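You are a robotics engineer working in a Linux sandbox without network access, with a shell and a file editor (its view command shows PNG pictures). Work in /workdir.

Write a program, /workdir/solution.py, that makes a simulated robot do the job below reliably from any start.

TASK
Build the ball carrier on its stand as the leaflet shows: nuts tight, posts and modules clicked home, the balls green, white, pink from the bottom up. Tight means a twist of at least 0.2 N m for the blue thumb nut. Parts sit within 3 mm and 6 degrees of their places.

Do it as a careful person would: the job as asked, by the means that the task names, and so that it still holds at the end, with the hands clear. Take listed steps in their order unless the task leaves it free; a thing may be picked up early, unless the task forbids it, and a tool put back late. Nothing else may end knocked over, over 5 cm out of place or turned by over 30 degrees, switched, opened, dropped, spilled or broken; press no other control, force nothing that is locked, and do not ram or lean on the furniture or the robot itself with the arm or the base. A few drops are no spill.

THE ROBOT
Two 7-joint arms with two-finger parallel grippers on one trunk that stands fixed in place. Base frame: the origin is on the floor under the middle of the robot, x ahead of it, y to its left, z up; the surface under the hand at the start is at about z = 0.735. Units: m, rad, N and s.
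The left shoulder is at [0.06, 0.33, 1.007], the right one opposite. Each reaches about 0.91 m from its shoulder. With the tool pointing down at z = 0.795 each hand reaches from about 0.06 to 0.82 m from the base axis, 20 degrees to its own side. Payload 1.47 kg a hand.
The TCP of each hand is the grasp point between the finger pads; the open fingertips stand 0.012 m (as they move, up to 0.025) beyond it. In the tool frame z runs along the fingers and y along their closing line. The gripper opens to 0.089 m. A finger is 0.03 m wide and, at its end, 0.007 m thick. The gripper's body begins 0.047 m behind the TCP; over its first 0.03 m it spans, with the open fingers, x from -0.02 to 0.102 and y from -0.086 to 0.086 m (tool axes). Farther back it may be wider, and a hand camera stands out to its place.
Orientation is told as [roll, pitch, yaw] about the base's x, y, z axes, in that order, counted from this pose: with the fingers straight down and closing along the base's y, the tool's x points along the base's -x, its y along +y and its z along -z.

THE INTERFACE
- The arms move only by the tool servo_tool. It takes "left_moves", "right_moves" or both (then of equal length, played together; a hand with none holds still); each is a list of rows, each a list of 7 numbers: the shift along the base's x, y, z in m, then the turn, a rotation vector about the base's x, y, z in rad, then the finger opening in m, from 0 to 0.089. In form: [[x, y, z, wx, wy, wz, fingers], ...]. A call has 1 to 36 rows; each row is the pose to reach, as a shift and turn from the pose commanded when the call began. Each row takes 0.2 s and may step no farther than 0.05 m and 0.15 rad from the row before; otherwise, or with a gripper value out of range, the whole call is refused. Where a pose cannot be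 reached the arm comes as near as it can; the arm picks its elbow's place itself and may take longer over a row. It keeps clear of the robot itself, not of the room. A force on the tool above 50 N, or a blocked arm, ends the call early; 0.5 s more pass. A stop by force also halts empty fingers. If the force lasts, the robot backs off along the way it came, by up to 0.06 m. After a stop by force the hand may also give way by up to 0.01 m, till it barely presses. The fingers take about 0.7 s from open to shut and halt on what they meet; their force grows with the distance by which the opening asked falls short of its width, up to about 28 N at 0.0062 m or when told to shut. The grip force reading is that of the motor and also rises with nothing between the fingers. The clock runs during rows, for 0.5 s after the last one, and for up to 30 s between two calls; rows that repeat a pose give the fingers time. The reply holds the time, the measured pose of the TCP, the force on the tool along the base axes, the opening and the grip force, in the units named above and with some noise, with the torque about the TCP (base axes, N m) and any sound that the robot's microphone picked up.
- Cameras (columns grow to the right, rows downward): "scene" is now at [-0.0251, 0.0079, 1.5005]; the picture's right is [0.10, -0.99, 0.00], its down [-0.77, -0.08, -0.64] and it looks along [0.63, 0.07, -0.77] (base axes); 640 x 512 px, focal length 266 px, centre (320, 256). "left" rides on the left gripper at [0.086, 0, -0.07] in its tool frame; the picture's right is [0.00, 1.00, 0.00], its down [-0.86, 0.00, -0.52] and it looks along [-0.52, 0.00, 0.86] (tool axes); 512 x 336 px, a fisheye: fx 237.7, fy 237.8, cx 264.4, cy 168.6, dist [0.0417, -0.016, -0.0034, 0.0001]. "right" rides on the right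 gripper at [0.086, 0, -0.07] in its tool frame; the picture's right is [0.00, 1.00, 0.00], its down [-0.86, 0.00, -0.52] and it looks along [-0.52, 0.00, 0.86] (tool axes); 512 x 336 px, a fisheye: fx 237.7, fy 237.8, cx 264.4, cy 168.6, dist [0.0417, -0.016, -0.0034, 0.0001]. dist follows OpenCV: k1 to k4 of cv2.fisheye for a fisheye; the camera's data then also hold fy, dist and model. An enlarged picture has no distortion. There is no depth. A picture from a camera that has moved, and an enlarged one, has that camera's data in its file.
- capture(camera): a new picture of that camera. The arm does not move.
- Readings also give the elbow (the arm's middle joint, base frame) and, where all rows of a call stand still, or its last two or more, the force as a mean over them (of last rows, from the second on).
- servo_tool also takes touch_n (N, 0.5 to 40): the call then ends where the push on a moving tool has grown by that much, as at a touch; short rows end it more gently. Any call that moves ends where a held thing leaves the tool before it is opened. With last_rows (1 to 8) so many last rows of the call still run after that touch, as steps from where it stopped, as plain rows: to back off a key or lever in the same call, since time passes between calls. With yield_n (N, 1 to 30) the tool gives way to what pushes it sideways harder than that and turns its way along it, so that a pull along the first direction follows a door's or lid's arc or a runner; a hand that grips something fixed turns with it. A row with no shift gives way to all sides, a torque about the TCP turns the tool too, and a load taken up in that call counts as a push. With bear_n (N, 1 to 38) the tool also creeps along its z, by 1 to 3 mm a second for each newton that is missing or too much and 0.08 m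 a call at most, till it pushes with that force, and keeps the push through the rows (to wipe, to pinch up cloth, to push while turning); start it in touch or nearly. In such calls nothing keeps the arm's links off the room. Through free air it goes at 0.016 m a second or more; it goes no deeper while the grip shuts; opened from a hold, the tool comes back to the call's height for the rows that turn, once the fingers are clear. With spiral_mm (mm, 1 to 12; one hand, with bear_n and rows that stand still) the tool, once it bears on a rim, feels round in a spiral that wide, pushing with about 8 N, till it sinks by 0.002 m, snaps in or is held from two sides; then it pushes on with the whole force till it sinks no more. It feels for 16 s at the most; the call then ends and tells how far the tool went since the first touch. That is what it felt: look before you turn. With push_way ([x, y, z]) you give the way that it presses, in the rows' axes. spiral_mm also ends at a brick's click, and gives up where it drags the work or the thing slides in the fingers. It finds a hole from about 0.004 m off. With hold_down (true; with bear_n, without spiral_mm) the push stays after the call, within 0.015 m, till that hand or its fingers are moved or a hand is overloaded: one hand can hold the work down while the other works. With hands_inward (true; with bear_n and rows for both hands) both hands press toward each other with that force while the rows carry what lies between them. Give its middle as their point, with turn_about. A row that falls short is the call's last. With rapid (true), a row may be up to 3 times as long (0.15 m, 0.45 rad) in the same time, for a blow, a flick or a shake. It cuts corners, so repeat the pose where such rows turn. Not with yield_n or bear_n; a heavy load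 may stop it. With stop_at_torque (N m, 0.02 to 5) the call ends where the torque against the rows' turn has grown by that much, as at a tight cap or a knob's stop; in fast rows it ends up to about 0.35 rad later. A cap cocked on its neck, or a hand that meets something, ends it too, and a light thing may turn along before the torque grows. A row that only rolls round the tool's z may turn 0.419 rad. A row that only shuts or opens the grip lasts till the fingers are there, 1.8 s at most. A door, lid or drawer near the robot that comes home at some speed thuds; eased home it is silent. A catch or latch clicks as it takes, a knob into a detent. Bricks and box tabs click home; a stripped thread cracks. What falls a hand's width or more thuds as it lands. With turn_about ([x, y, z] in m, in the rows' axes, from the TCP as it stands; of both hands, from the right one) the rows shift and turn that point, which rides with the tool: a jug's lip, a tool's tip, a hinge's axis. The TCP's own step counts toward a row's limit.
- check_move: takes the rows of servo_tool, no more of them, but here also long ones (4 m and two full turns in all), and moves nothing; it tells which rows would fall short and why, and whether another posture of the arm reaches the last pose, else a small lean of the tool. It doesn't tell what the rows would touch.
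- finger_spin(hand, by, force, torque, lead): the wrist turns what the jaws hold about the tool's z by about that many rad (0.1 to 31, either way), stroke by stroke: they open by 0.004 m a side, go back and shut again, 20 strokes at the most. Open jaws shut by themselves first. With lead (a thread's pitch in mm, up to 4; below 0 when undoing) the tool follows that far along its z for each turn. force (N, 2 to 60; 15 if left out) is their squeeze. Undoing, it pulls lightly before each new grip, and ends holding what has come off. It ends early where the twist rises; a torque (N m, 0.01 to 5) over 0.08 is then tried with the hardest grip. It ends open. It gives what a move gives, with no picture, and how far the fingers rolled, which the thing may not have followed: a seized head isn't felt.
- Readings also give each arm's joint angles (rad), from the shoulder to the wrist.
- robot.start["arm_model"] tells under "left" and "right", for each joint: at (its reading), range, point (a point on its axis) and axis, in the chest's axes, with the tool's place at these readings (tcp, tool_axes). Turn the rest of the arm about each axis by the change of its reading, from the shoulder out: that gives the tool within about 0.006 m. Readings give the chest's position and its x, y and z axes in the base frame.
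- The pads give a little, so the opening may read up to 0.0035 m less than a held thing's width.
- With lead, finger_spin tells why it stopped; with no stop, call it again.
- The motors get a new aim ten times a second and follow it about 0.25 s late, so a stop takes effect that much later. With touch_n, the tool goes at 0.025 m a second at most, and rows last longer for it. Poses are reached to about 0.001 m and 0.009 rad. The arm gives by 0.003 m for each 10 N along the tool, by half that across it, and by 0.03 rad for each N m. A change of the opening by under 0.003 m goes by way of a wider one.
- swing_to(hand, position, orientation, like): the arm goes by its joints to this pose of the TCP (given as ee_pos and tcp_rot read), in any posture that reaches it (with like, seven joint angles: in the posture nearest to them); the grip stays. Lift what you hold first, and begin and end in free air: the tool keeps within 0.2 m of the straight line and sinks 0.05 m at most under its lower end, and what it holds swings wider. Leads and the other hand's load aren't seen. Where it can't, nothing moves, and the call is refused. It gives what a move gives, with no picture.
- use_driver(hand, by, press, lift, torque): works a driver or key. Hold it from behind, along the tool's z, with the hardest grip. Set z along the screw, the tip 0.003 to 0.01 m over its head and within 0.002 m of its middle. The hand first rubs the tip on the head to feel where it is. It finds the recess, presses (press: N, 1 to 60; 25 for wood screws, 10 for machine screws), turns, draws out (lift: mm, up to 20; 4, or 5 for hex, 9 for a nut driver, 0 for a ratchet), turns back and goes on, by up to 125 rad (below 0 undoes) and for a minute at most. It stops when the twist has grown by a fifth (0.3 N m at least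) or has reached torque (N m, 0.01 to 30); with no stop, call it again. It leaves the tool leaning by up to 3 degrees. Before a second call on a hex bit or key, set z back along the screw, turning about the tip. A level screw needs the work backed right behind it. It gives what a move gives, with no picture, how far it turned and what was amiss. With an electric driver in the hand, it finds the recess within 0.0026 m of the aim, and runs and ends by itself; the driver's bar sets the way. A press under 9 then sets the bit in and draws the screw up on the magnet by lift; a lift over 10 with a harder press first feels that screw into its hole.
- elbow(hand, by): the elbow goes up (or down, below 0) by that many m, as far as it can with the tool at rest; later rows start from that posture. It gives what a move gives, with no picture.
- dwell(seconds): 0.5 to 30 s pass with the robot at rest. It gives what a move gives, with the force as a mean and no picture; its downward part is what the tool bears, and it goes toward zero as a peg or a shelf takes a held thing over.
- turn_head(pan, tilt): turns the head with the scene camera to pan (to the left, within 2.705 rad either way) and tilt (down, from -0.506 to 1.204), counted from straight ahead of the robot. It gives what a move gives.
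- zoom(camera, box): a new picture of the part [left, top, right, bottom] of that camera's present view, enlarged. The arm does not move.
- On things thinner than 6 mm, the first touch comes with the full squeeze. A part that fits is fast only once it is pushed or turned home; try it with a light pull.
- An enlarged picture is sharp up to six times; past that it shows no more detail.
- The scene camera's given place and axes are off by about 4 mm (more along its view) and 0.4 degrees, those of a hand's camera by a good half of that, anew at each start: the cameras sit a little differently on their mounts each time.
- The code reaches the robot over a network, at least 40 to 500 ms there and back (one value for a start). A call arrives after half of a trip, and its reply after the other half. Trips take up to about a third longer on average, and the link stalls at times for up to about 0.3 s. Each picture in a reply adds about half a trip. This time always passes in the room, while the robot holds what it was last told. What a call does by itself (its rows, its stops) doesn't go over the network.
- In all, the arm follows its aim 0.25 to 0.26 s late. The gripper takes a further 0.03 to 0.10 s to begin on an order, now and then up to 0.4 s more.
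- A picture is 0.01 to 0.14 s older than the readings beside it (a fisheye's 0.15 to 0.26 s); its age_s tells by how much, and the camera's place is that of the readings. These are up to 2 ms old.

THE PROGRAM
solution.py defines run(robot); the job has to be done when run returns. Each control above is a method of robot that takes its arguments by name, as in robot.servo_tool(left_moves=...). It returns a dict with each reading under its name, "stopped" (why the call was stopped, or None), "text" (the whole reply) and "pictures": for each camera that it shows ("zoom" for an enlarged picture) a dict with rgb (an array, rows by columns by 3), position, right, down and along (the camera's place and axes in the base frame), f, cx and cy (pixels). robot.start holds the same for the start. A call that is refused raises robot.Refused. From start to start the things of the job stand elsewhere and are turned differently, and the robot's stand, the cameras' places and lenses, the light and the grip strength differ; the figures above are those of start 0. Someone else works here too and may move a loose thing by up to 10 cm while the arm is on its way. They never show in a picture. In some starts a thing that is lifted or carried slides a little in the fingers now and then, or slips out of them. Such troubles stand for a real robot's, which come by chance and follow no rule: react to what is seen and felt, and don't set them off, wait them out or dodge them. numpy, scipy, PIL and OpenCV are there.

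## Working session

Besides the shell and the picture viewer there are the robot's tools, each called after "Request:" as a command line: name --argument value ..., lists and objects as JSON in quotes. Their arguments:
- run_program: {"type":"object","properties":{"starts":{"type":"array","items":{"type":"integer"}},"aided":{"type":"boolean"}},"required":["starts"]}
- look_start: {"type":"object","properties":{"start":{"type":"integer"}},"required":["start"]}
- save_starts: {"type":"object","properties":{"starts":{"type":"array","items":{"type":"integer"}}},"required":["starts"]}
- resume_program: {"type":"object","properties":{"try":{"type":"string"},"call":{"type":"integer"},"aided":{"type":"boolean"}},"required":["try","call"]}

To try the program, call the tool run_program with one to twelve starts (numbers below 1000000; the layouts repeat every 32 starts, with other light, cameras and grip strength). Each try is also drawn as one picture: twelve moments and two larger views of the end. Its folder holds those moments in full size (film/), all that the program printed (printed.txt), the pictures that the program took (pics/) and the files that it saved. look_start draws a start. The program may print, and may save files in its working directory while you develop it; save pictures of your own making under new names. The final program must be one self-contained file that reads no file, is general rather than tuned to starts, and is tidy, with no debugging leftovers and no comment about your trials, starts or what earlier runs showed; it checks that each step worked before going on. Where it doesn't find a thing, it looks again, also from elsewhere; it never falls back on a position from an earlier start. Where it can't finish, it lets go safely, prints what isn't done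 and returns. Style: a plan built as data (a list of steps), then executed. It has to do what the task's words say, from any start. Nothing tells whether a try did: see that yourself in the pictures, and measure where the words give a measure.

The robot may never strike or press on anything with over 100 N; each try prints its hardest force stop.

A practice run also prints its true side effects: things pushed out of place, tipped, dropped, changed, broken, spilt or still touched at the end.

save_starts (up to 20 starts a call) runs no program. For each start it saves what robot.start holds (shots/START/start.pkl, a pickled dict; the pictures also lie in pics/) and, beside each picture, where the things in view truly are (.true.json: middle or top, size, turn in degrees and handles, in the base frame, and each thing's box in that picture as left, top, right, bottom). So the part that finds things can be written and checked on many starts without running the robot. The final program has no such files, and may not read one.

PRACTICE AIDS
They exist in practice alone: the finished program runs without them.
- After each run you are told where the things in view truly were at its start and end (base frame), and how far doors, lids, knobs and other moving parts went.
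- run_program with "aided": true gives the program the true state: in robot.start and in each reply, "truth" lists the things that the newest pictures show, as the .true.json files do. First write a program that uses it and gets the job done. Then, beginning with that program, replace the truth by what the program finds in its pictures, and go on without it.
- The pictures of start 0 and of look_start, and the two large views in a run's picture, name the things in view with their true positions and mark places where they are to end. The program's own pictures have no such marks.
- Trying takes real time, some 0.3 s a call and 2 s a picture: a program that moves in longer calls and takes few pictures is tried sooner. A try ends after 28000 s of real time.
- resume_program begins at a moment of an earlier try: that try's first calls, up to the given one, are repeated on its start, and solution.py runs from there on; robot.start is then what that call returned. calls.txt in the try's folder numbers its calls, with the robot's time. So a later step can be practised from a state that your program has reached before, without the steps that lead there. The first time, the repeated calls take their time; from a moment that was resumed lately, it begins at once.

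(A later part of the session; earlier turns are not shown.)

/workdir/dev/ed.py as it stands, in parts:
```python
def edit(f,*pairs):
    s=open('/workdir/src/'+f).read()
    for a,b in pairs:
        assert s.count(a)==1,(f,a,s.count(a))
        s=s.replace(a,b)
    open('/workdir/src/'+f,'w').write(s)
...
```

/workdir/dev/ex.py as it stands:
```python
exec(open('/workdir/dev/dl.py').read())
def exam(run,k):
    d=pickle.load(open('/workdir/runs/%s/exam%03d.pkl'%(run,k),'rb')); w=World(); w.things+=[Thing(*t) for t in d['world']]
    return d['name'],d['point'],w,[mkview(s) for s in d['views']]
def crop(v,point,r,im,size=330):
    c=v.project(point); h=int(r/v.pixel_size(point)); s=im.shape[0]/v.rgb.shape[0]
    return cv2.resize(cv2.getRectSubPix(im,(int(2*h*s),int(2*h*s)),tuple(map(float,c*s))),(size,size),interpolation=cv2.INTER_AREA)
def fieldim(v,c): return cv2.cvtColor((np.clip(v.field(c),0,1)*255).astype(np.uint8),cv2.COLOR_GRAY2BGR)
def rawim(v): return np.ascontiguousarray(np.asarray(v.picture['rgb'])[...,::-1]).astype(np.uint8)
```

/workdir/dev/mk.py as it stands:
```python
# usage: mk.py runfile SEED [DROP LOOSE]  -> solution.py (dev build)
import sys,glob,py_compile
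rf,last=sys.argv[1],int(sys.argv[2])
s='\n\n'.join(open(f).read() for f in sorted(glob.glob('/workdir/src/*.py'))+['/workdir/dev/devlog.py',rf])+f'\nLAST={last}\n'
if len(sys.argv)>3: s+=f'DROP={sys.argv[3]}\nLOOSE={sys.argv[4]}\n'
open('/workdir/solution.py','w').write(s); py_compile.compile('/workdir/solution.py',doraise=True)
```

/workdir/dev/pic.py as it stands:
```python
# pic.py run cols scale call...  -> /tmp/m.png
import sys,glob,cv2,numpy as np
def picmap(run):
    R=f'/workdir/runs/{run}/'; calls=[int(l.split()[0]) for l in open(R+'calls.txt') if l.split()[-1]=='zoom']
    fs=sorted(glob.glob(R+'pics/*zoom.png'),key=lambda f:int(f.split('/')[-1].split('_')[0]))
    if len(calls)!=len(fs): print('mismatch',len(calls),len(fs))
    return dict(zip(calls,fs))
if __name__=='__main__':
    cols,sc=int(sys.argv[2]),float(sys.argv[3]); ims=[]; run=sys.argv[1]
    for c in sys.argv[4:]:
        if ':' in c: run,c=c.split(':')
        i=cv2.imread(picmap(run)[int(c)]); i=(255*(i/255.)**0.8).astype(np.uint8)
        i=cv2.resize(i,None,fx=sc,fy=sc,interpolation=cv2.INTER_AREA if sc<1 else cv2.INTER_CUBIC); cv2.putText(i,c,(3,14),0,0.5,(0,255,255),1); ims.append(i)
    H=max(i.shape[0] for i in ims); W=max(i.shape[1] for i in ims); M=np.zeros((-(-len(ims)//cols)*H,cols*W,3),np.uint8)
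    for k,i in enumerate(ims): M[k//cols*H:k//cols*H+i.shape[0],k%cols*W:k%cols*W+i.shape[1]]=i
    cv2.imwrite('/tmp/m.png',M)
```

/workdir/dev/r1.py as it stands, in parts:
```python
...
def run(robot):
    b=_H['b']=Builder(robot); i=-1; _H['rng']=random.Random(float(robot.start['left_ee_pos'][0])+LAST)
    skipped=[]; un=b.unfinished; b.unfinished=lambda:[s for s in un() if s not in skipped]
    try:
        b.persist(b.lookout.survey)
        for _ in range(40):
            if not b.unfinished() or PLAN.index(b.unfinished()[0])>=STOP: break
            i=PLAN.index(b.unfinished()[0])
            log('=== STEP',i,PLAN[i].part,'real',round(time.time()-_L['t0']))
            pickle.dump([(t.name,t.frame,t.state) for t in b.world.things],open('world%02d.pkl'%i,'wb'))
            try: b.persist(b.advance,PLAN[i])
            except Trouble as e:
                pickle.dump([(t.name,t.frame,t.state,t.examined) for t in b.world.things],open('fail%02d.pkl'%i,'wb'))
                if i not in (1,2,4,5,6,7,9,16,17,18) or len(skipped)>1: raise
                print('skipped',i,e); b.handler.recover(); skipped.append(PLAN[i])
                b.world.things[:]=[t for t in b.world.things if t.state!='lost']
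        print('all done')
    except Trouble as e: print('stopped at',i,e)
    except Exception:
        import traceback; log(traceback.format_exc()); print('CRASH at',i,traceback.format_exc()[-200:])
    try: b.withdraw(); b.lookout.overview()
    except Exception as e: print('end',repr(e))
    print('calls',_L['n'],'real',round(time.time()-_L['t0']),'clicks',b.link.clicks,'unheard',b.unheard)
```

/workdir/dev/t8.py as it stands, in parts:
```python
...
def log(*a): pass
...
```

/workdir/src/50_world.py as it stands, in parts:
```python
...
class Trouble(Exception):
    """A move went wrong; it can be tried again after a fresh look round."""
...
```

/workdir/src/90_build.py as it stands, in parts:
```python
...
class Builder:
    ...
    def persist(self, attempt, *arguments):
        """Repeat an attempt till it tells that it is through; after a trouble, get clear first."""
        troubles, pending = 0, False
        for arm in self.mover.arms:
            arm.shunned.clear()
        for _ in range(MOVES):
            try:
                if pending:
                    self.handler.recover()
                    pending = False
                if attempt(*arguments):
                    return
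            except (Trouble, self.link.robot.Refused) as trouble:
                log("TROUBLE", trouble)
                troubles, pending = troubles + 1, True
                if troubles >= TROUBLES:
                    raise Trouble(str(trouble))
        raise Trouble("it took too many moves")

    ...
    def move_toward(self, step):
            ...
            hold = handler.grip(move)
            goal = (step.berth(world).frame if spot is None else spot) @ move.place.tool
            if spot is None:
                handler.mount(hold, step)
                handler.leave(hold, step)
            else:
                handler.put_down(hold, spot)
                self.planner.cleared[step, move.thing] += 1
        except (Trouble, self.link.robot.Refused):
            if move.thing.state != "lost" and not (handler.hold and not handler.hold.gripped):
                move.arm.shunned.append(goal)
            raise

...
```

```bash
cd /workdir && sed -n 255,285p src/70_eyes.py; cat dev/exs.py | head -30
```

```text
        cloud, last = self.world.cloud(), thing.middle
        for ray in changes(self.view, self.before or self.view, thing.shape, WORK_AREA):
            for height in (0.015, 0.07, 0.15, 0.24):
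                point = self.view.eye + ray * (TABLE_Z + height - self.view.eye[2]) / ray[2]
                if height < 0.02 or length(cloud - point).min() < 0.03:
                    yield point
        for frame in self.spots(self.view, thing.name, WORK_AREA.mean(0), np.ptp(WORK_AREA, axis=0) / 2, 0.45, thing)[:2]:
            yield apply(frame, thing.shape.middle)
        below = near(cloud[cloud[:, 2] < last[2]], last, 0.02)
        yield np.array([*last[:2], below[:, 2].max(initial=TABLE_Z) + 0.015])
        for view, patch in self.sweep(last):
            for frame in self.spots(view, thing.name, patch, (0.22, 0.22), 0.4, thing, RESTS.get(thing.name, [UPRIGHT])[:4])[:2]:
                yield apply(frame, thing.shape.middle)

    def examine(self, thing, point, guess=None):
        """The pose of a part that lies near a point in any way, seen from three sides, and how well it fits."""
        name, shape, views = thing.name, thing.shape, []
        span = shape.radius + 0.05
        for _ in range(3):
            view = self.peek(self.mover.arms, point, 0.16 + 0.7 * shape.radius, span, unlike=views)
            views += [view] if view else []
        cloud = self.world.cloud(thing)

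        def credit(frame):
            height, foot = lowest(shape, frame), np.array([[[*apply(frame, shape.middle)[:2], TABLE_Z]]])
            if height < -0.012 or not self.view.over_bench(foot).all() or not self.world.vacant(name, frame, thing):
                return 0
            return 1 if height > -4 * MM and min(height, shape.gap(frame, cloud, 0.01)) < 7 * MM else 0.5

        guesses = [thing.frame if guess is None else guess] + sketches(views, name, point, span)
        frame, share = reconstruct(views, name, guesses, self.world.others(thing), credit)
# exs.py run:k ... -> montage of the three views of each examination
exec(open('/workdir/dev/ex.py').read())
ims=[]
for a in sys.argv[1:]:
    run,k=a.split(':'); name,point,w,views=exam(run,int(k))
    row=[cv2.resize((255*(rawim(v)/255.)**0.8).astype(np.uint8),None,fx=360/max(v.rgb.shape[:2]),fy=360/max(v.rgb.shape[:2]),interpolation=cv2.INTER_AREA) for v in views]
    for i in row: cv2.putText(i,a[-8:],(3,14),0,0.5,(0,255,255),1)
    ims+=row+[np.zeros((9,9,3),np.uint8)]*(3-len(row))
sheet(ims,3)
```

```bash
cd /workdir && python dev/exs.py 027_start38:1 2>&1 | tail -3; grep -n -E "^(5[0-9]|6[0-9]|8[0-9]|9[0-9]|10[0-9]) " runs/027_start38/log.txt | sed 's/np.float64//g' | cut -c1-220 | head -30
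```

```text
8:51 t127 review [452.8 517.6 69.1 y90.1 t-0.1,59.8] kept 0.47 [451.8 517.2 70.5 y89.4 t0.5,59.9] slid 0.58 [451.0 518.2 69.7 y88.6 t1.8,59.1] 53.80
9:56 t135    > servo_tool left hand out of reach, approached as far as the arm can: row 1 (row 1: the arm is stretched; short by 0.02 m and 0.0 rad)
10:67 t160 examine chassis (438.67 516.93 750.00) 3 0.52 [446.6 516.3 3.3 y90.1 t-1.1,-2.1] exam001
11:84 t232 found chassis [446.6 516.3 3.3 y90.1 t-1.1,-2.1] True
12:88 t238 MOVE chassis left -1 0.02 [446.6 516.3 3.3 y90.1 t-1.1,-2.1] to None (0, 180, 0, 0, (0.0), (10.0))
13:91 t246 inspect chassis 0.71 [446.9 517.9 1.7 y89.8 t-1.2,0.2] [446.6 516.3 3.3 y90.1 t-1.1,-2.1]
14:94 t251 closed 54.10 54.00 (27.50) (-0.07 -0.13 -0.29) elbow (-3.01 -1.29 2.03)
15:98 t260 review [597.6 60.5 45.4 y-89.7 t-0.2,-0.0] kept 0.23 [597.5 61.1 45.3 y-89.4 t-0.7,-0.0] slid 0.73 [595.6 57.8 39.7 y-89.6 t0.1,-0.3] 54.10
16:99 t260 sight stand 0.64 [672.3 59.5 0.0 y-90.5] [672.8 61.5 -0.0 y-89.9]
17:101 t264 above [672.2 58.7 34.8 y-90.6 t-0.0,-0.1] [672.3 59.5 22.0 y-90.5]
18:102 t266    > servo_tool stopped in row 7 (left hand): TOUCH
19:102 t266 lowered 8.34 [671.3 58.2 30.3 y-90.6 t-0.0,-0.1] (-0.90 -0.80 0.00) (-0.04 0.01 -0.01)
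20:103 t280    > servo_tool the left tool went since the first touch: [0.0, -0.0011, -0.0013] / stopped in row 6 (left hand): it sank and bears again, or is held from two sides
21:103 t280 pressed [671.5 57.9 22.0 y-89.8 t2.1,-0.2] (-1.40 -0.40 -0.50)
22:103 t280 seated [671.5 57.9 22.0 y-89.8 t2.1,-0.2] [672.3 59.5 22.0 y-90.5]
23:106 t283 verify 0.70 [672.1 59.9 22.7 y-89.9 t2.2,-0.1] [672.3 59.5 22.0 y-90.5]
```

View /tmp/m.png

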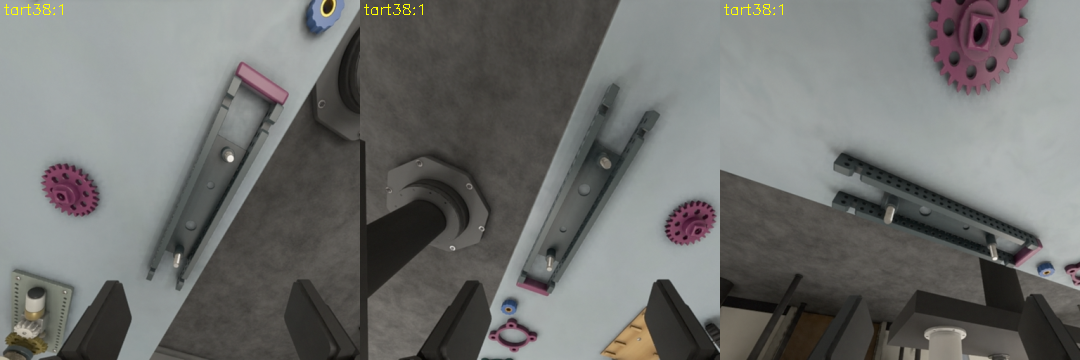

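View /workdir/runs/027_start38/film/11_578s.png

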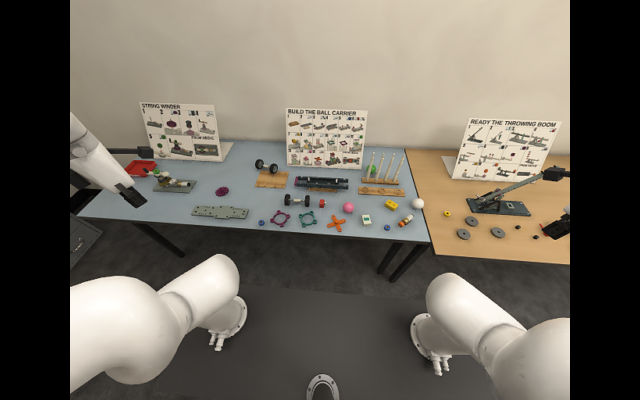

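```bash
cd /workdir && grep -h -E "verify" runs/023_start*/log.txt | sed 's/np.float64//g' | awk '{print}' | grep -E " 22\.0 " | cut -c1-130; python dev/pic.py 027_start38 2 0.6 91 98 99 106 2>&1 | tail -2
```

```text
128 t302 verify 0.76 [572.3 111.5 22.4 y-90.8 t0.2,0.5] [572.3 111.7 22.0 y-90.3]
142 t325 verify 0.83 [623.0 160.8 22.2 y-90.1 t-0.1,-0.1] [622.7 160.1 22.0 y-90.4]
106 t218 verify 0.67 [523.7 10.0 22.1 y-90.6 t-0.1,0.4] [523.7 10.1 22.0 y-90.3]
145 t311 verify 0.81 [671.9 58.2 22.8 y-90.3 t-0.6,-0.1] [672.4 57.9 22.0 y-90.8]
149 t345 verify 0.84 [524.2 210.0 22.4 y-89.9 t0.5,0.0] [524.0 209.7 22.0 y-90.3]
113 t254 verify 0.66 [622.2 160.0 22.1 y-91.0 t0.4,-0.1] [621.9 159.5 22.0 y-90.6]
104 t214 verify 0.60 [522.6 58.8 22.5 y-89.9 t-0.1,0.3] [522.5 58.7 22.0 y-90.1]
96 t211 verify 0.74 [523.3 158.4 22.0 y-90.1 t0.1,-0.1] [522.9 158.1 22.0 y-90.6]
95 t197 verify 0.83 [672.7 108.4 22.1 y-90.1 t-0.5,0.0] [672.6 108.2 22.0 y-90.1]
73 t165 verify 0.64 [572.6 160.0 21.8 y-89.9 t-0.2,-0.2] [572.1 159.9 22.0 y-90.2]
56 t132 verify 0.66 [523.1 111.0 21.9 y-89.0 t0.2,0.4] [523.2 111.7 22.0 y-90.1]
90 t209 verify 0.66 [572.5 58.4 22.1 y-89.8 t-0.3,0.2] [572.9 58.4 22.0 y-90.3]
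```

View /tmp/m.png

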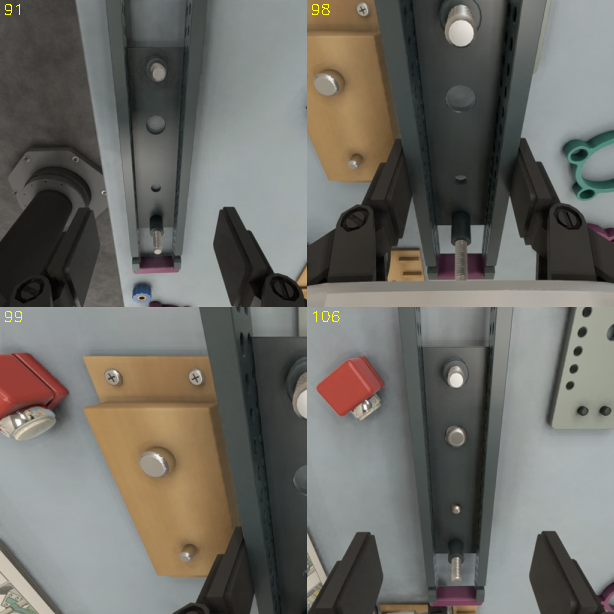

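```bash
cd /workdir && sed -n 100,107p runs/027_start38/calls.txt | cut -c1-400; cat src/20_parts.py
```

```text
100 263.3 s servo_tool
101 264.3 s servo_tool
102 266.2 s servo_tool
103 280.0 s servo_tool
104 281.0 s servo_tool
105 283.0 s servo_tool
106 283.0 s zoom
107 285.6 s servo_tool
# ------------------------------------------------------------------- parts
# Measures are in mm. Each frame has its origin under the part's middle; on the
# carrier, x runs from the bumper to the tail.

BOTH = (-1, 1)
SQUARE = [(x, y) for y in (26, -26) for x in (-26, 26)]      # the rack's posts, the far ones first
RACK_X = -20
STUDS_X = (-70, 70)
AXLES_X = (-110, 110)
HOLDER_X = (-69, -23, 23, 69)
BALLS = ("green ball", "white ball", "pink ball")


def ring_frame(colour, hole):
    return Shape([rod(colour, (0, 0, 5), 64.4, 10, bore=55)]
                 + [rod(colour, (x, y, 5), 18.5, 10, bore=hole) for x, y in SQUARE])


def ball(colour):
    return Shape([rod(colour, (0, 0, 26), 52, 52, rim=26)])


def module_marks(x, y, sockets):
    """The seam above a module's base plate, and the two sockets under it."""
    return ([block("shade", (side * x / 2, 0, 7.6), (0.8, y - 6, 0), degrees=(0, side * 90, 0)) for side in BOTH]
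            + [block("shade", (0, side * y / 2, 7.6), (x - 6, 0.8, 0), degrees=(-side * 90, 0, 0)) for side in BOTH]
            + [rod("shade", (0, side * sockets, 0), 6.4, 0, "-z") for side in BOTH])


def post(x=0, z=0):
    return [rod("", (x, 0, z - 4.5), 8, 10), rod("cream", (x, 0, z + 35), 15.6, 70),
            rod("cream", (x, 0, z + 111), 12.1, 82), rod("cream", (x, 0, z + 163.5), 7.4, 23, rim=1.5)]


SHAPES = {
    "chassis": Shape(
        [block("purple", (-136, 0, 11), (12, 54, 17), 2, 2), block("dark", (0, 0, 2), (164, 38, 4)),
         rod("not dark", (30.5, 0, 4), 13, 0)]
        + [block("dark", (0, side * 23, 12), (260, 8, 24)) for side in BOTH]
        + [rod("dark", (x, 0, 11), 14, 22) for x in STUDS_X]
        + [rod("not dark", (x, 0, 33.8), 7.8, 23.6, rim=0.8) for x in STUDS_X], 3.5),
    "wheelset": Shape(
        [rod("cream", (0, 0, 27.5), 14, 34, "y"), rod("", (0, 0, 27.5), 6, 116, "y")]
        + [rod("dark", (0, side * 48, 27.5), diameter, width, "y")
           for side in BOTH for diameter, width in ((55.6, 12), (51, 18.4))], 3),
    "deck": Shape(
        [block("grey", (0, 0, 5), (260, 54, 10), 4), block("grey", (RACK_X, 0, 5), (70, 70, 10), 4),
         block("", (0, 0, 1), (264, 50, 2))]        # hides the foot of each end, which lies in shade
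        + [rod("dark", (x, side * 20, 10), 5.5, 0)
           for x in (-100, -90, -80, -70, -60, 60, 70, 80, 90) for side in BOTH]
        + [rod("dark", (RACK_X + x, y, 10), 9, 0) for x, y in SQUARE]
        + [rod("dark", (x, 0, 10), 9.3, 0) for x in STUDS_X]
        + [rod("dark", (x, side * y, 12.1), 6, 8.2, rim=1.5)
           for x, y in ((-116, 8), (38, 16), (110, 12)) for side in BOTH], 3.5),
    "nut": Shape([rod("blue", (0, 0, 8.8), 26.2, 9.2, rim=0.3), rod("", (0, 0, 2.1), 15, 4.2),
                  rod("brass", (0, 0, 13.7), 12.15, 0), rod("not blue", (0, 0, 0), 8.8, 0, "-z")], 1.2),
    "headlamp": Shape([block("red", (0, 0, 18.8), (21.8, 29.7, 22.4), 2, 2), block("red", (0, 0, 3.8), (21.8, 29.7, 7.6), 1, 1),
                       rod("not red", (-14, 0, 18.9), 20.7, 6, "x"), rod("", (-18, 0, 18.9), 17.4, 2, "x")]
                      + module_marks(21.8, 29.7, 8), 1.6),
    "motor": Shape(
        [rod("white", (0, -7.3, 22.2), 23.8, 31.4, "y"), rod("brass", (0, 18.2, 22.2), 24.6, 19.6, "y"),
         rod("orange", (0, 47.3, 22.2), 23, 13.6, "y", rim=0.5), rod("", (0, 34, 22.2), 4, 14, "y"),
         rod("dark", (0, -25.3, 22.2), 20, 4.6, "y"), block("dark", (0, 0, 3.8), (23, 39, 7.6), 1, 1),
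         block("", (0, 0, 10), (17, 35, 7))], 2),
    "battery": Shape([block("yellow", (0, 0, 12), (34, 52, 24), 1.5, 1.5)]
                     + [rod("yellow", (0, side * 12, 25), 6, 10, rim=2) for side in BOTH] + module_marks(34, 52, 16), 2),
    "receiver": Shape([block("pale", (0, 0, 11), (34, 48, 22), 1.5, 1.5),
                       block("teal", (0, 0, 22), (24, 16, 0))] + module_marks(34, 48, 12), 2),
    "post": Shape(post(), 2),
    "teal frame": ring_frame("teal", 13.4),
    "purple frame": ring_frame("purple", 8.2),
    "green ball": ball("green"),
    "white ball": ball("white"),
    "pink ball": ball("pink"),
    "cross": Shape([rod("orange", (0, 0, 12), 17.7, 24, rim=2)]
                   + [rod("orange", (x, y, 3), 17.6, 6, bore=8.3) for x, y in SQUARE]
                   + [block("orange", (0, 0, 3), (65, 17.6, 6), degrees=UP * side * 45) for side in BOTH]),
    "stand": Shape([block("wood", (0, 0, 2), (151, 64.4, 4)), block("wood", (0, 0, 11), (110, 57.6, 22)),
                    rod("not wood", (-30, 0, 26.4), 6.6, 8.8, rim=1),
                    rod("not wood", (30, 0, 26.4), 13.2, 8.8, rim=1)]
                   + [rod("not wood", (a * 67, b * 20.2, 5), 7.1, 0) for a in BOTH for b in BOTH], 3),
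    "post holder": Shape([block("wood", (0, 0, 7.5), (189.6, 32.3, 15))], 3),
    "ball tray": Shape([block("wood", (0, 0, 2), (230, 46, 4))]
                       + [rod("wood", (x, 0, 6), 34, 4, bore=27) for x in (-82, 0, 82)], 4),
    "wheel tray": Shape([block("wood", (0, 0, 2), (159.7, 123.7, 4))]
                        + [block("wood", (x, side * 50, 6), (5, 22, 4))
                           for x in (-63, -25, 25, 63) for side in BOTH], 4),
    "gear": Shape([rod("purple", (0, 0, 5), 62, 10), rod("purple", (0, 0, 13), 22, 26)], 3),
    "leaflet": Shape([block("white", (76, 0, 131), (2, 420, 300), degrees=(0, 30, 0)),
                      block("", (103, 0, 116), (60, 418, 298), degrees=(0, 30, 0))], 8),
}

SHAPES["full post holder"] = Shape(
    SHAPES["post holder"].solids + [solid for x in HOLDER_X for solid in post(x, 15)], 4)
LENS = solid_skin(rod("", (-16, 0, 18.9), 19, 4, "x"), 1.5 * MM)      # of the headlamp
LOOKS = {"post holder": "full post holder"}      # things that are best known by what they hold

# How often a thing looks the same in a full turn; 0 for one that is round.
FOLDS = {"chassis": 1, "deck": 1, "headlamp": 1, "motor": 1, "stand": 1, "leaflet": 1,
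         "wheelset": 2, "battery": 2, "receiver": 2, "post holder": 2, "full post holder": 2,
         "ball tray": 2, "wheel tray": 2, "teal frame": 4, "purple frame": 4, "cross": 4}


# How a part that has fallen may lie, as turns from upright in degrees; the others stay upright.
UPRIGHT, FLIPPED, ON_SIDE, ON_END = (0, 0, 0), (180, 0, 0), (0, 90, 0), (90, 0, 0)
RESTS = {
    "nut": (UPRIGHT, ON_SIDE, FLIPPED),
    "headlamp": (UPRIGHT, ON_SIDE, (0, -90, 0), ON_END, (-90, 0, 0), FLIPPED),
    "motor": (UPRIGHT, ON_SIDE, (0, -90, 0)),
    "battery": (UPRIGHT, ON_SIDE, ON_END, FLIPPED),
    "receiver": (UPRIGHT, ON_SIDE, ON_END, FLIPPED),
    "post": (ON_SIDE,),
    "cross": (UPRIGHT, (37, -37, 0), (146, 0, 0), FLIPPED),      # from the second it drops upright by itself
}
# How it may lean on something else, or stand on edge.
PROPS = {
    "post": [(0, angle, 0) for angle in (40, 70, 110, 140)],
    **dict.fromkeys(("motor", "headlamp"), [(angle, 0, 0) for angle in (-65, -35, 35, 65)]),
    **dict.fromkeys(("nut", "battery", "receiver", "wheelset", "teal frame", "purple frame"), [(35, 0, 0), (65, 0, 0)]),
    "deck": [(0, -20, 0), (0, 20, 0)],
    "chassis": [(0, -20, 0), (0, 20, 0), (-90, 0, 0), (90, 0, 0)],
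}


@lru_cache(maxsize=None)
def resting(name, rest):
    """The pose of a thing that lies in that way with its middle over the origin."""
    shape, axes = SHAPES[name], turn(np.radians(rest))
    return pose([*-(axes @ shape.middle)[:2], -(shape.skin @ axes[2]).min()], rotation=axes)


def straightened(name, frame):
    """The plainest of the poses at which a thing looks as it does at this one."""
    middle = SHAPES[name].middle
    if name in BALLS:
        return pose(apply(frame, middle) - middle)
    if name == "wheelset":
        return turned(frame, middle, frame[:3, 1] * np.arctan2(frame[2, 0], frame[2, 2]))
    if name.endswith("frame") and frame[2, 2] < 0:
        return turned(frame, middle, frame[:3, 0] * np.pi)
    if name not in FOLDS:
        return turned(frame, middle, frame[:3, 2] * np.arctan2(frame[2, 1], frame[2, 0]))
    return frame


def folds_of(name, frame):
    """How often a thing at that pose looks the same in a full turn about the vertical."""
    return FOLDS.get(name, 0) if abs(frame[2, 2]) > 0.9 else 1


@dataclass(frozen=True)
class Grip:
    """Where the jaws take a part; measures are in mm in its frame, angles in degrees."""
    middle: tuple           # of the contact; it goes round with the part's symmetry
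    width: float
    depth: float            # of the fingertips beyond the middle
    floor: float            # no corner of a finger goes lower
    yaws: tuple             # of the tool; at 0 the jaws close along y
    rolls: tuple = (0,)     # about an axis round which the contact is the same
    play: float = 9         # how far the jaws may be off the middle, sideways


ALONG_Y, ALONG_X, ANY_WAY = (0, 180), (90, 270), tuple(range(0, 360, 15))
GRIPS = {
    "chassis": [Grip((x, 0, 14), 54, depth, 3, ALONG_Y) for depth in (10, 3) for x in (-5, -25, 15)],
    "wheelset": [Grip((0, 0, 27.5), 14, 5.5, 14, ALONG_X, (0, -15, 15, -30, 30, -45, 45))],
    "deck": [Grip((x, 0, 6.5), width, 5, 1.3, ALONG_Y) for x, width in ((-1, 70), (-22, 70), (35, 54))],
    "nut": [Grip((0, 0, 7.4), 26, 4.4, 2.5, ANY_WAY)],
    "headlamp": [Grip((0, 0, 18), 29.7, 12, 4, ALONG_Y), Grip((-4.05, 0, 18), 29.9, 10, 4, ALONG_X)],
    "motor": [Grip((0, 3, 22), 24, 10, 10, ALONG_X)]
    + [Grip((0, y, 22), 24, 4.5, 12, ALONG_X, (0, -14, 14, -28, 28)) for y in (3, -14, 20, 38)]
    + [Grip((0, 13.25, 22.2), 81.7, 7, 5, ALONG_Y)],
    "battery": [Grip((0, 0, 14), 52, 10, 3, ALONG_Y), Grip((0, 0, 14), 34, 10, 3, ALONG_X)],
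    "receiver": [Grip((0, 0, 13), 48, 9, 3, ALONG_Y), Grip((0, 0, 13), 34, 9, 3, ALONG_X)],
    "post": [Grip((0, 0, z), width, 20, 0, ANY_WAY) for z, width in ((130, 12), (95, 12), (52, 15.6))],
    "cross": [Grip((0, 0, 16), 17.7, 8, 7.5, ANY_WAY)]
    + [Grip((side * 20, side * 20, 3), 17.6, 2, 7.5, (45, 135, 225, 315)) for side in BOTH],
    **{f"{colour} frame": [Grip((0, 0, 6.5), 64.4, 5, 1.3, ALONG_Y + ALONG_X, play=1)]
       for colour in ("teal", "purple")},
    **{name: [Grip((0, 0, 26), 52, depth, 3, ANY_WAY, (0, -18, 18)) for depth in (8, 4)] for name in BALLS},
}
```

```bash
cd /workdir && cp -r src /tmp/src_028pre && cat dev/devlog.py | head -70 && python - <<'E'
exec(open('dev/ed.py').read())
edit('90_build.py',
('''        """Repeat an attempt till it tells that it is through; after a trouble, get clear first."""''',
 '''        """Repeat an attempt till it tells that it is through; after a trouble of any kind, get clear first."""'''),
('''            except (Trouble, self.link.robot.Refused) as trouble:
                log("TROUBLE", trouble)
''','''            except Exception as trouble:
                log("TROUBLE", trouble, odd(trouble))
'''),
('''                    raise Trouble(str(trouble))
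''','''                    raise Trouble(trouble) from trouble
'''),
('''            except (Trouble, self.link.robot.Refused) as trouble:
                print(f"While''','''            except Exception as trouble:
                print(f"While'''),
('''        except (Trouble, self.link.robot.Refused):
            if move.thing.state''','''        except Exception:
            if move.thing.state'''))
E
cat >> dev/devlog.py <<'E'
def odd(e):
    import traceback
    if isinstance(e,Trouble): return ''
    print('ODD',repr(e)[:80],end='; '); return 'ODD '+traceback.format_exc()
E
(time python dev/t8.py 4,15) 2>&1 | tail -45 | cut -c1-160
```

```text
import pickle, time, base64, zlib
def _fmt(v):
    if isinstance(v,np.ndarray) and v.shape==(4,4):
        rv=np.degrees(turn_between(pose(yaw=yaw_of(v)),v))
        return '[%.1f %.1f %.1f y%.1f%s]'%(*(v[:3,3]-[0,0,TABLE_Z])*1e3,np.degrees(yaw_of(v)),' t%.1f,%.1f'%tuple(rv[:2]) if length(rv)>0.05 else '')
    if isinstance(v,np.ndarray): return '('+' '.join('%.2f'%x for x in v.ravel())+')'
    if isinstance(v,float): return '%.2f'%v
    return str(v)
_L={'n':0,'t':0,'f':None,'t0':time.time()}
def log(*a):
    if _L['f'] is None: _L['f']=open('log.txt','w')
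    _L['f'].write('%d t%.0f '%(_L['n'],_L['t'])+' '.join(map(_fmt,a))+'\n'); _L['f'].flush()
_call=Link.call
def _logged(self,control,**k):
    _L['n']+=1
    r=_call(self,control,**k)
    _L['t']=r.get('clock',_L['t'])
    keep=[l for l in r['text'].split('\n') if l.strip() and not l.startswith(('left_','right_','chest','head','clock','left joints','right joints'))]
    if keep and control not in ('zoom','capture'): log('   >',control,' / '.join(keep).replace('the force on the tool changed by as much as was asked','TOUCH').split('; the commanded pose')[0][:300], *[l for l in keep if 'ound' in l or 'hear' in l])
    if control not in ('zoom','capture'):
        if 'g' not in _L: _L['g']=open('arms.txt','w')
        _L['g'].write('%d %s %s\n'%(_L['n'],control,' '.join('%s %s %s q %s e %s w %s'%(h[0],r[h+'_ee_pos'],r[h+'_tcp_rot'],r[h+'_joint angles'],r[h+'_elbow'],r[h+'_gripper_width']) for h in ('left','right') if h+'_moves' in k or k.get('hand')==h))); _L['g'].flush()
    if 'truth' in r: _L['truth']=r['truth']
    return r
Link.call=_logged
def keep(views,name,point,world):
    _L['k']=_L.get('k',0)+1
    pickle.dump(dict(name=name,point=point,world=[(t.name,t.frame,t.state) for t in world.things],views=[dict(picture=v.picture,mount=inverse(v.given)@v.frame,bench=v.bench,tool=v.jaws[0][1]) for v in views]),open('exam%03d.pkl'%_L['k'],'wb'))
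    return 'exam%03d'%_L['k']
4 <wheelset l0/0.0 to 502,-148> <deck l0/0.0 to 502,131> [chas 12s] wheels:l0/1.8 <motor r10/0.9 to 422,-142> <pink ball l-10/1.0 to 482,-48> <receiver l-40/22.
15 <wheelset l0/0.0 to 452,-161> <battery l0/0.2 to 592,-101> wheels:l0/1.7 <nut l20/3.1 to 512,18> receiv:r-10/2.5 post:r-30/8.4 [post 21s] post:r20/5.2 post:r

real	3m30.413s
user	3m21.556s
sys	0m7.886s
```

```bash
cd /workdir && cat dev/t8.py; python dev/mk.py dev/r1.py 8 0.0 0.0 && echo "STOP=2" >> solution.py
```

```text
# offline planner check on true layouts
exec(open('/workdir/dev/t6.py').read().split("if __name__")[0])
STANDS={0:(611,105),1:(610,207),2:(574,109),3:(528,63),4:(619,160),5:(516,14),6:(672,55),7:(516,58),9:(567,119),11:(627,53),13:(571,152),14:(529,174),15:(677,118),17:(585,108),18:(523,108),8:(522,210)}
class FakeArm(Arm):
    def __init__(s,side): s.side=side; s.sign=1 if side=='left' else -1; s.shoulder=np.array([0.06,s.sign*0.33,1.007]); s.shunned=[]
class FakeView:
    def __init__(s,c): s.c=c
    def shows(s,p): return np.ones(p.shape[:-1],bool)
    def over_bench(s,p): return s.sample(0,p,0)>0
    def sample(s,col,p,b): return ((p[...,0]>s.c[0]-0.265)&(p[...,1]>s.c[1]-0.44)).astype(float)
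def layout(k):
    fs=sorted(glob.glob('/workdir/runs/0[12]*_start%d/world00.pkl'%k)+glob.glob('/workdir/runs/0[2-9]*_start%d/world00.pkl'%(k+32)))
    if fs and fs[-1]>'/workdir/runs/017':
        w=World(); w.things+=[Thing(*t) for t in pickle.load(open(fs[-1],'rb'))]
        return w,FakeView(w.one('stand').frame[:3,3])
    w=World(); c=np.array([*STANDS[k],735])*MM
    for n,d,yaw in (('stand',(0,0),-90),('post holder',(58,-300),90),('ball tray',(-10,-300),90),('wheel tray',(33,274),90),('gear',(-77,505),0),('leaflet',(148,10),0),('leaflet',(148,800),0)):
        w.things.append(Thing(n,pose(c+np.array([*d,0])*MM,np.radians(yaw)),'fixed'))
    for x in (-69,-23,23,69): w.things.append(Thing('post',w.one('post holder').frame@pose([x*MM,0,0.015])))
    for n,ts in truth(k).items():
        for t in ts:
            if n not in SHAPES: continue
            yaw=np.radians(t['yaw']); p=np.array(t['centre'])-turn(UP*yaw)@SHAPES[n].middle; p[2]=max(0.735,p[2]) if n=='wheelset' or 'ball' in n else 0.735
            w.things.append(Thing(n,pose(p,yaw)))
    return w,FakeView(c)
def log(*a): pass
if __name__=='__main__':
  arms=[FakeArm('left'),FakeArm('right')]
  for k in map(int,sys.argv[1].split(',')):
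    w,view=layout(k); out=[]; T0=time.time(); P=Planner(w,arms)
    for st in PLAN:
        t0=time.time()
        for tries in range(8):
            try: move,spot=P.next_move(st,view)
            except Trouble as e: out.append('%s:NONE'%st.part); move=None; break
            if spot is None: break
            out.append('<%s %s%d/%.1f to %d,%d>'%(move.thing.name,move.arm.side[0],round(np.degrees(np.arcsin((move.thing.frame@move.pick.tool)[2,0]))),move.cost,*(spot[:2,3]*1e3))); move.thing.frame=spot
        th=move.thing if move else w.named(st.part,'loose')[0]
        if move:
            a=move.arm; berth=st.berth(w)
            s=moved(th.frame@move.pick.tool,UP*LIFT); g=moved(berth.frame@move.place.tool,UP*berth.hover)
            r=route(a,s,g,None,move.pick.width,w.cloud(th),(th.shape,inverse(move.pick.tool)))
            if move.cost>1.5 or not r: out.append('%s:%s%d/%.1f%s'%(st.part[:6],a.side[0],round(np.degrees(np.arcsin((move.thing.frame@move.pick.tool)[2,0]))),move.cost,'' if r else ' NOROUTE'))
        th.frame=st.target(w); th.state='built'; th.step=st
        if time.time()-t0>10: out.append('[%s %.0fs]'%(st.part[:4],time.time()-t0))
    print(k,' '.join(out),'%.0fs'%(time.time()-T0),flush=True)
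```

Request:
run_program --starts '[42]'

```text
start 42: the program ran to its end; ended at 220 s after 116 calls; force stops 0; side effects: none; picture: runs/028_start42/film.png
truly, at the start (base frame, m): cart chassis middle [0.528, 0.33, 0.758], turned -88.0 degrees; wheelset middle [0.654, 0.53, 0.765], turned -158.0 degrees; wheelset middle [0.658, 0.391, 0.767], turned -90.0 degrees; cart deck middle [0.478, -0.016, 0.743], turned -81.0 degrees; teal rack frame middle [0.407, 0.19, 0.74], turned 50.0 degrees; purple rack frame middle [0.427, 0.322, 0.74], turned -54.0 degrees; green cargo ball middle [0.435, -0.21, 0.761], turned -48.0 degrees; white cargo ball middle [0.752, -0.246, 0.761], turned -179.0 degrees; pink cargo ball middle [0.666, -0.313, 0.761], turned 131.0 degrees; rack cross middle [0.474, 0.542, 0.747], turned 9.0 degrees; blue thumb nut middle [0.602, 0.04, 0.742], turned 130.0 degrees; blue thumb nut middle [0.385, -0.055, 0.742], turned -138.0 degrees; drive motor middle [0.797, -0.162, 0.752], turned 80.0 degrees; battery block middle [0.697, 0.172, 0.75], turned -67.0 degrees; receiver block middle [0.676, 0.028, 0.746], turned 71.0 degrees; headlamp middle [0.545, -0.271, 0.75], turned 19.0 degrees
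truly, at the end (base frame, m): cart chassis middle [0.623, 0.166, 0.78], turned -90.0 degrees; wheelset middle [0.654, 0.53, 0.765], turned -158.0 degrees; wheelset middle [0.624, 0.27, 0.773], turned -90.0 degrees; cart deck middle [0.478, -0.016, 0.743], turned -81.0 degrees; teal rack frame middle [0.407, 0.19, 0.74], turned 50.0 degrees; purple rack frame middle [0.427, 0.322, 0.74], turned -54.0 degrees; green cargo ball middle [0.435, -0.21, 0.761], turned -48.0 degrees; white cargo ball middle [0.752, -0.246, 0.761], turned -179.0 degrees; pink cargo ball middle [0.666, -0.313, 0.761], turned 131.0 degrees; rack cross middle [0.474, 0.542, 0.747], turned 9.0 degrees; blue thumb nut middle [0.403, -0.13, 0.742], turned 41.0 degrees; blue thumb nut middle [0.385, -0.055, 0.742], turned -138.0 degrees; drive motor middle [0.797, -0.162, 0.752], turned 80.0 degrees; battery block middle [0.697, 0.172, 0.75], turned -67.0 degrees; receiver block middle [0.381, 0.031, 0.746], turned -180.0 degrees; headlamp middle [0.545, -0.271, 0.75], turned 19.0 degrees
all done
calls 116 real 168 clicks 0 unheard 0
```

```bash
cd /workdir && ls runs | grep -E "^02[0-3]" | tr '\n' ' '; python dev/mk.py dev/r1.py 9 0.06 0.05
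```

```text
020_start10 020_start12 020_start15 020_start16 020_start18 020_start19 020_start2 020_start33 020_start4 020_start41 020_start6 020_start8 021_start34 021_start36 021_start37 021_start38 021_start40 021_start42 021_start44 021_start46 021_start47 021_start48 021_start50 021_start51 022_start48 023_start34 023_start36 023_start37 023_start38 023_start40 023_start42 023_start44 023_start46 023_start47 023_start48 023_start50 023_start51 
```

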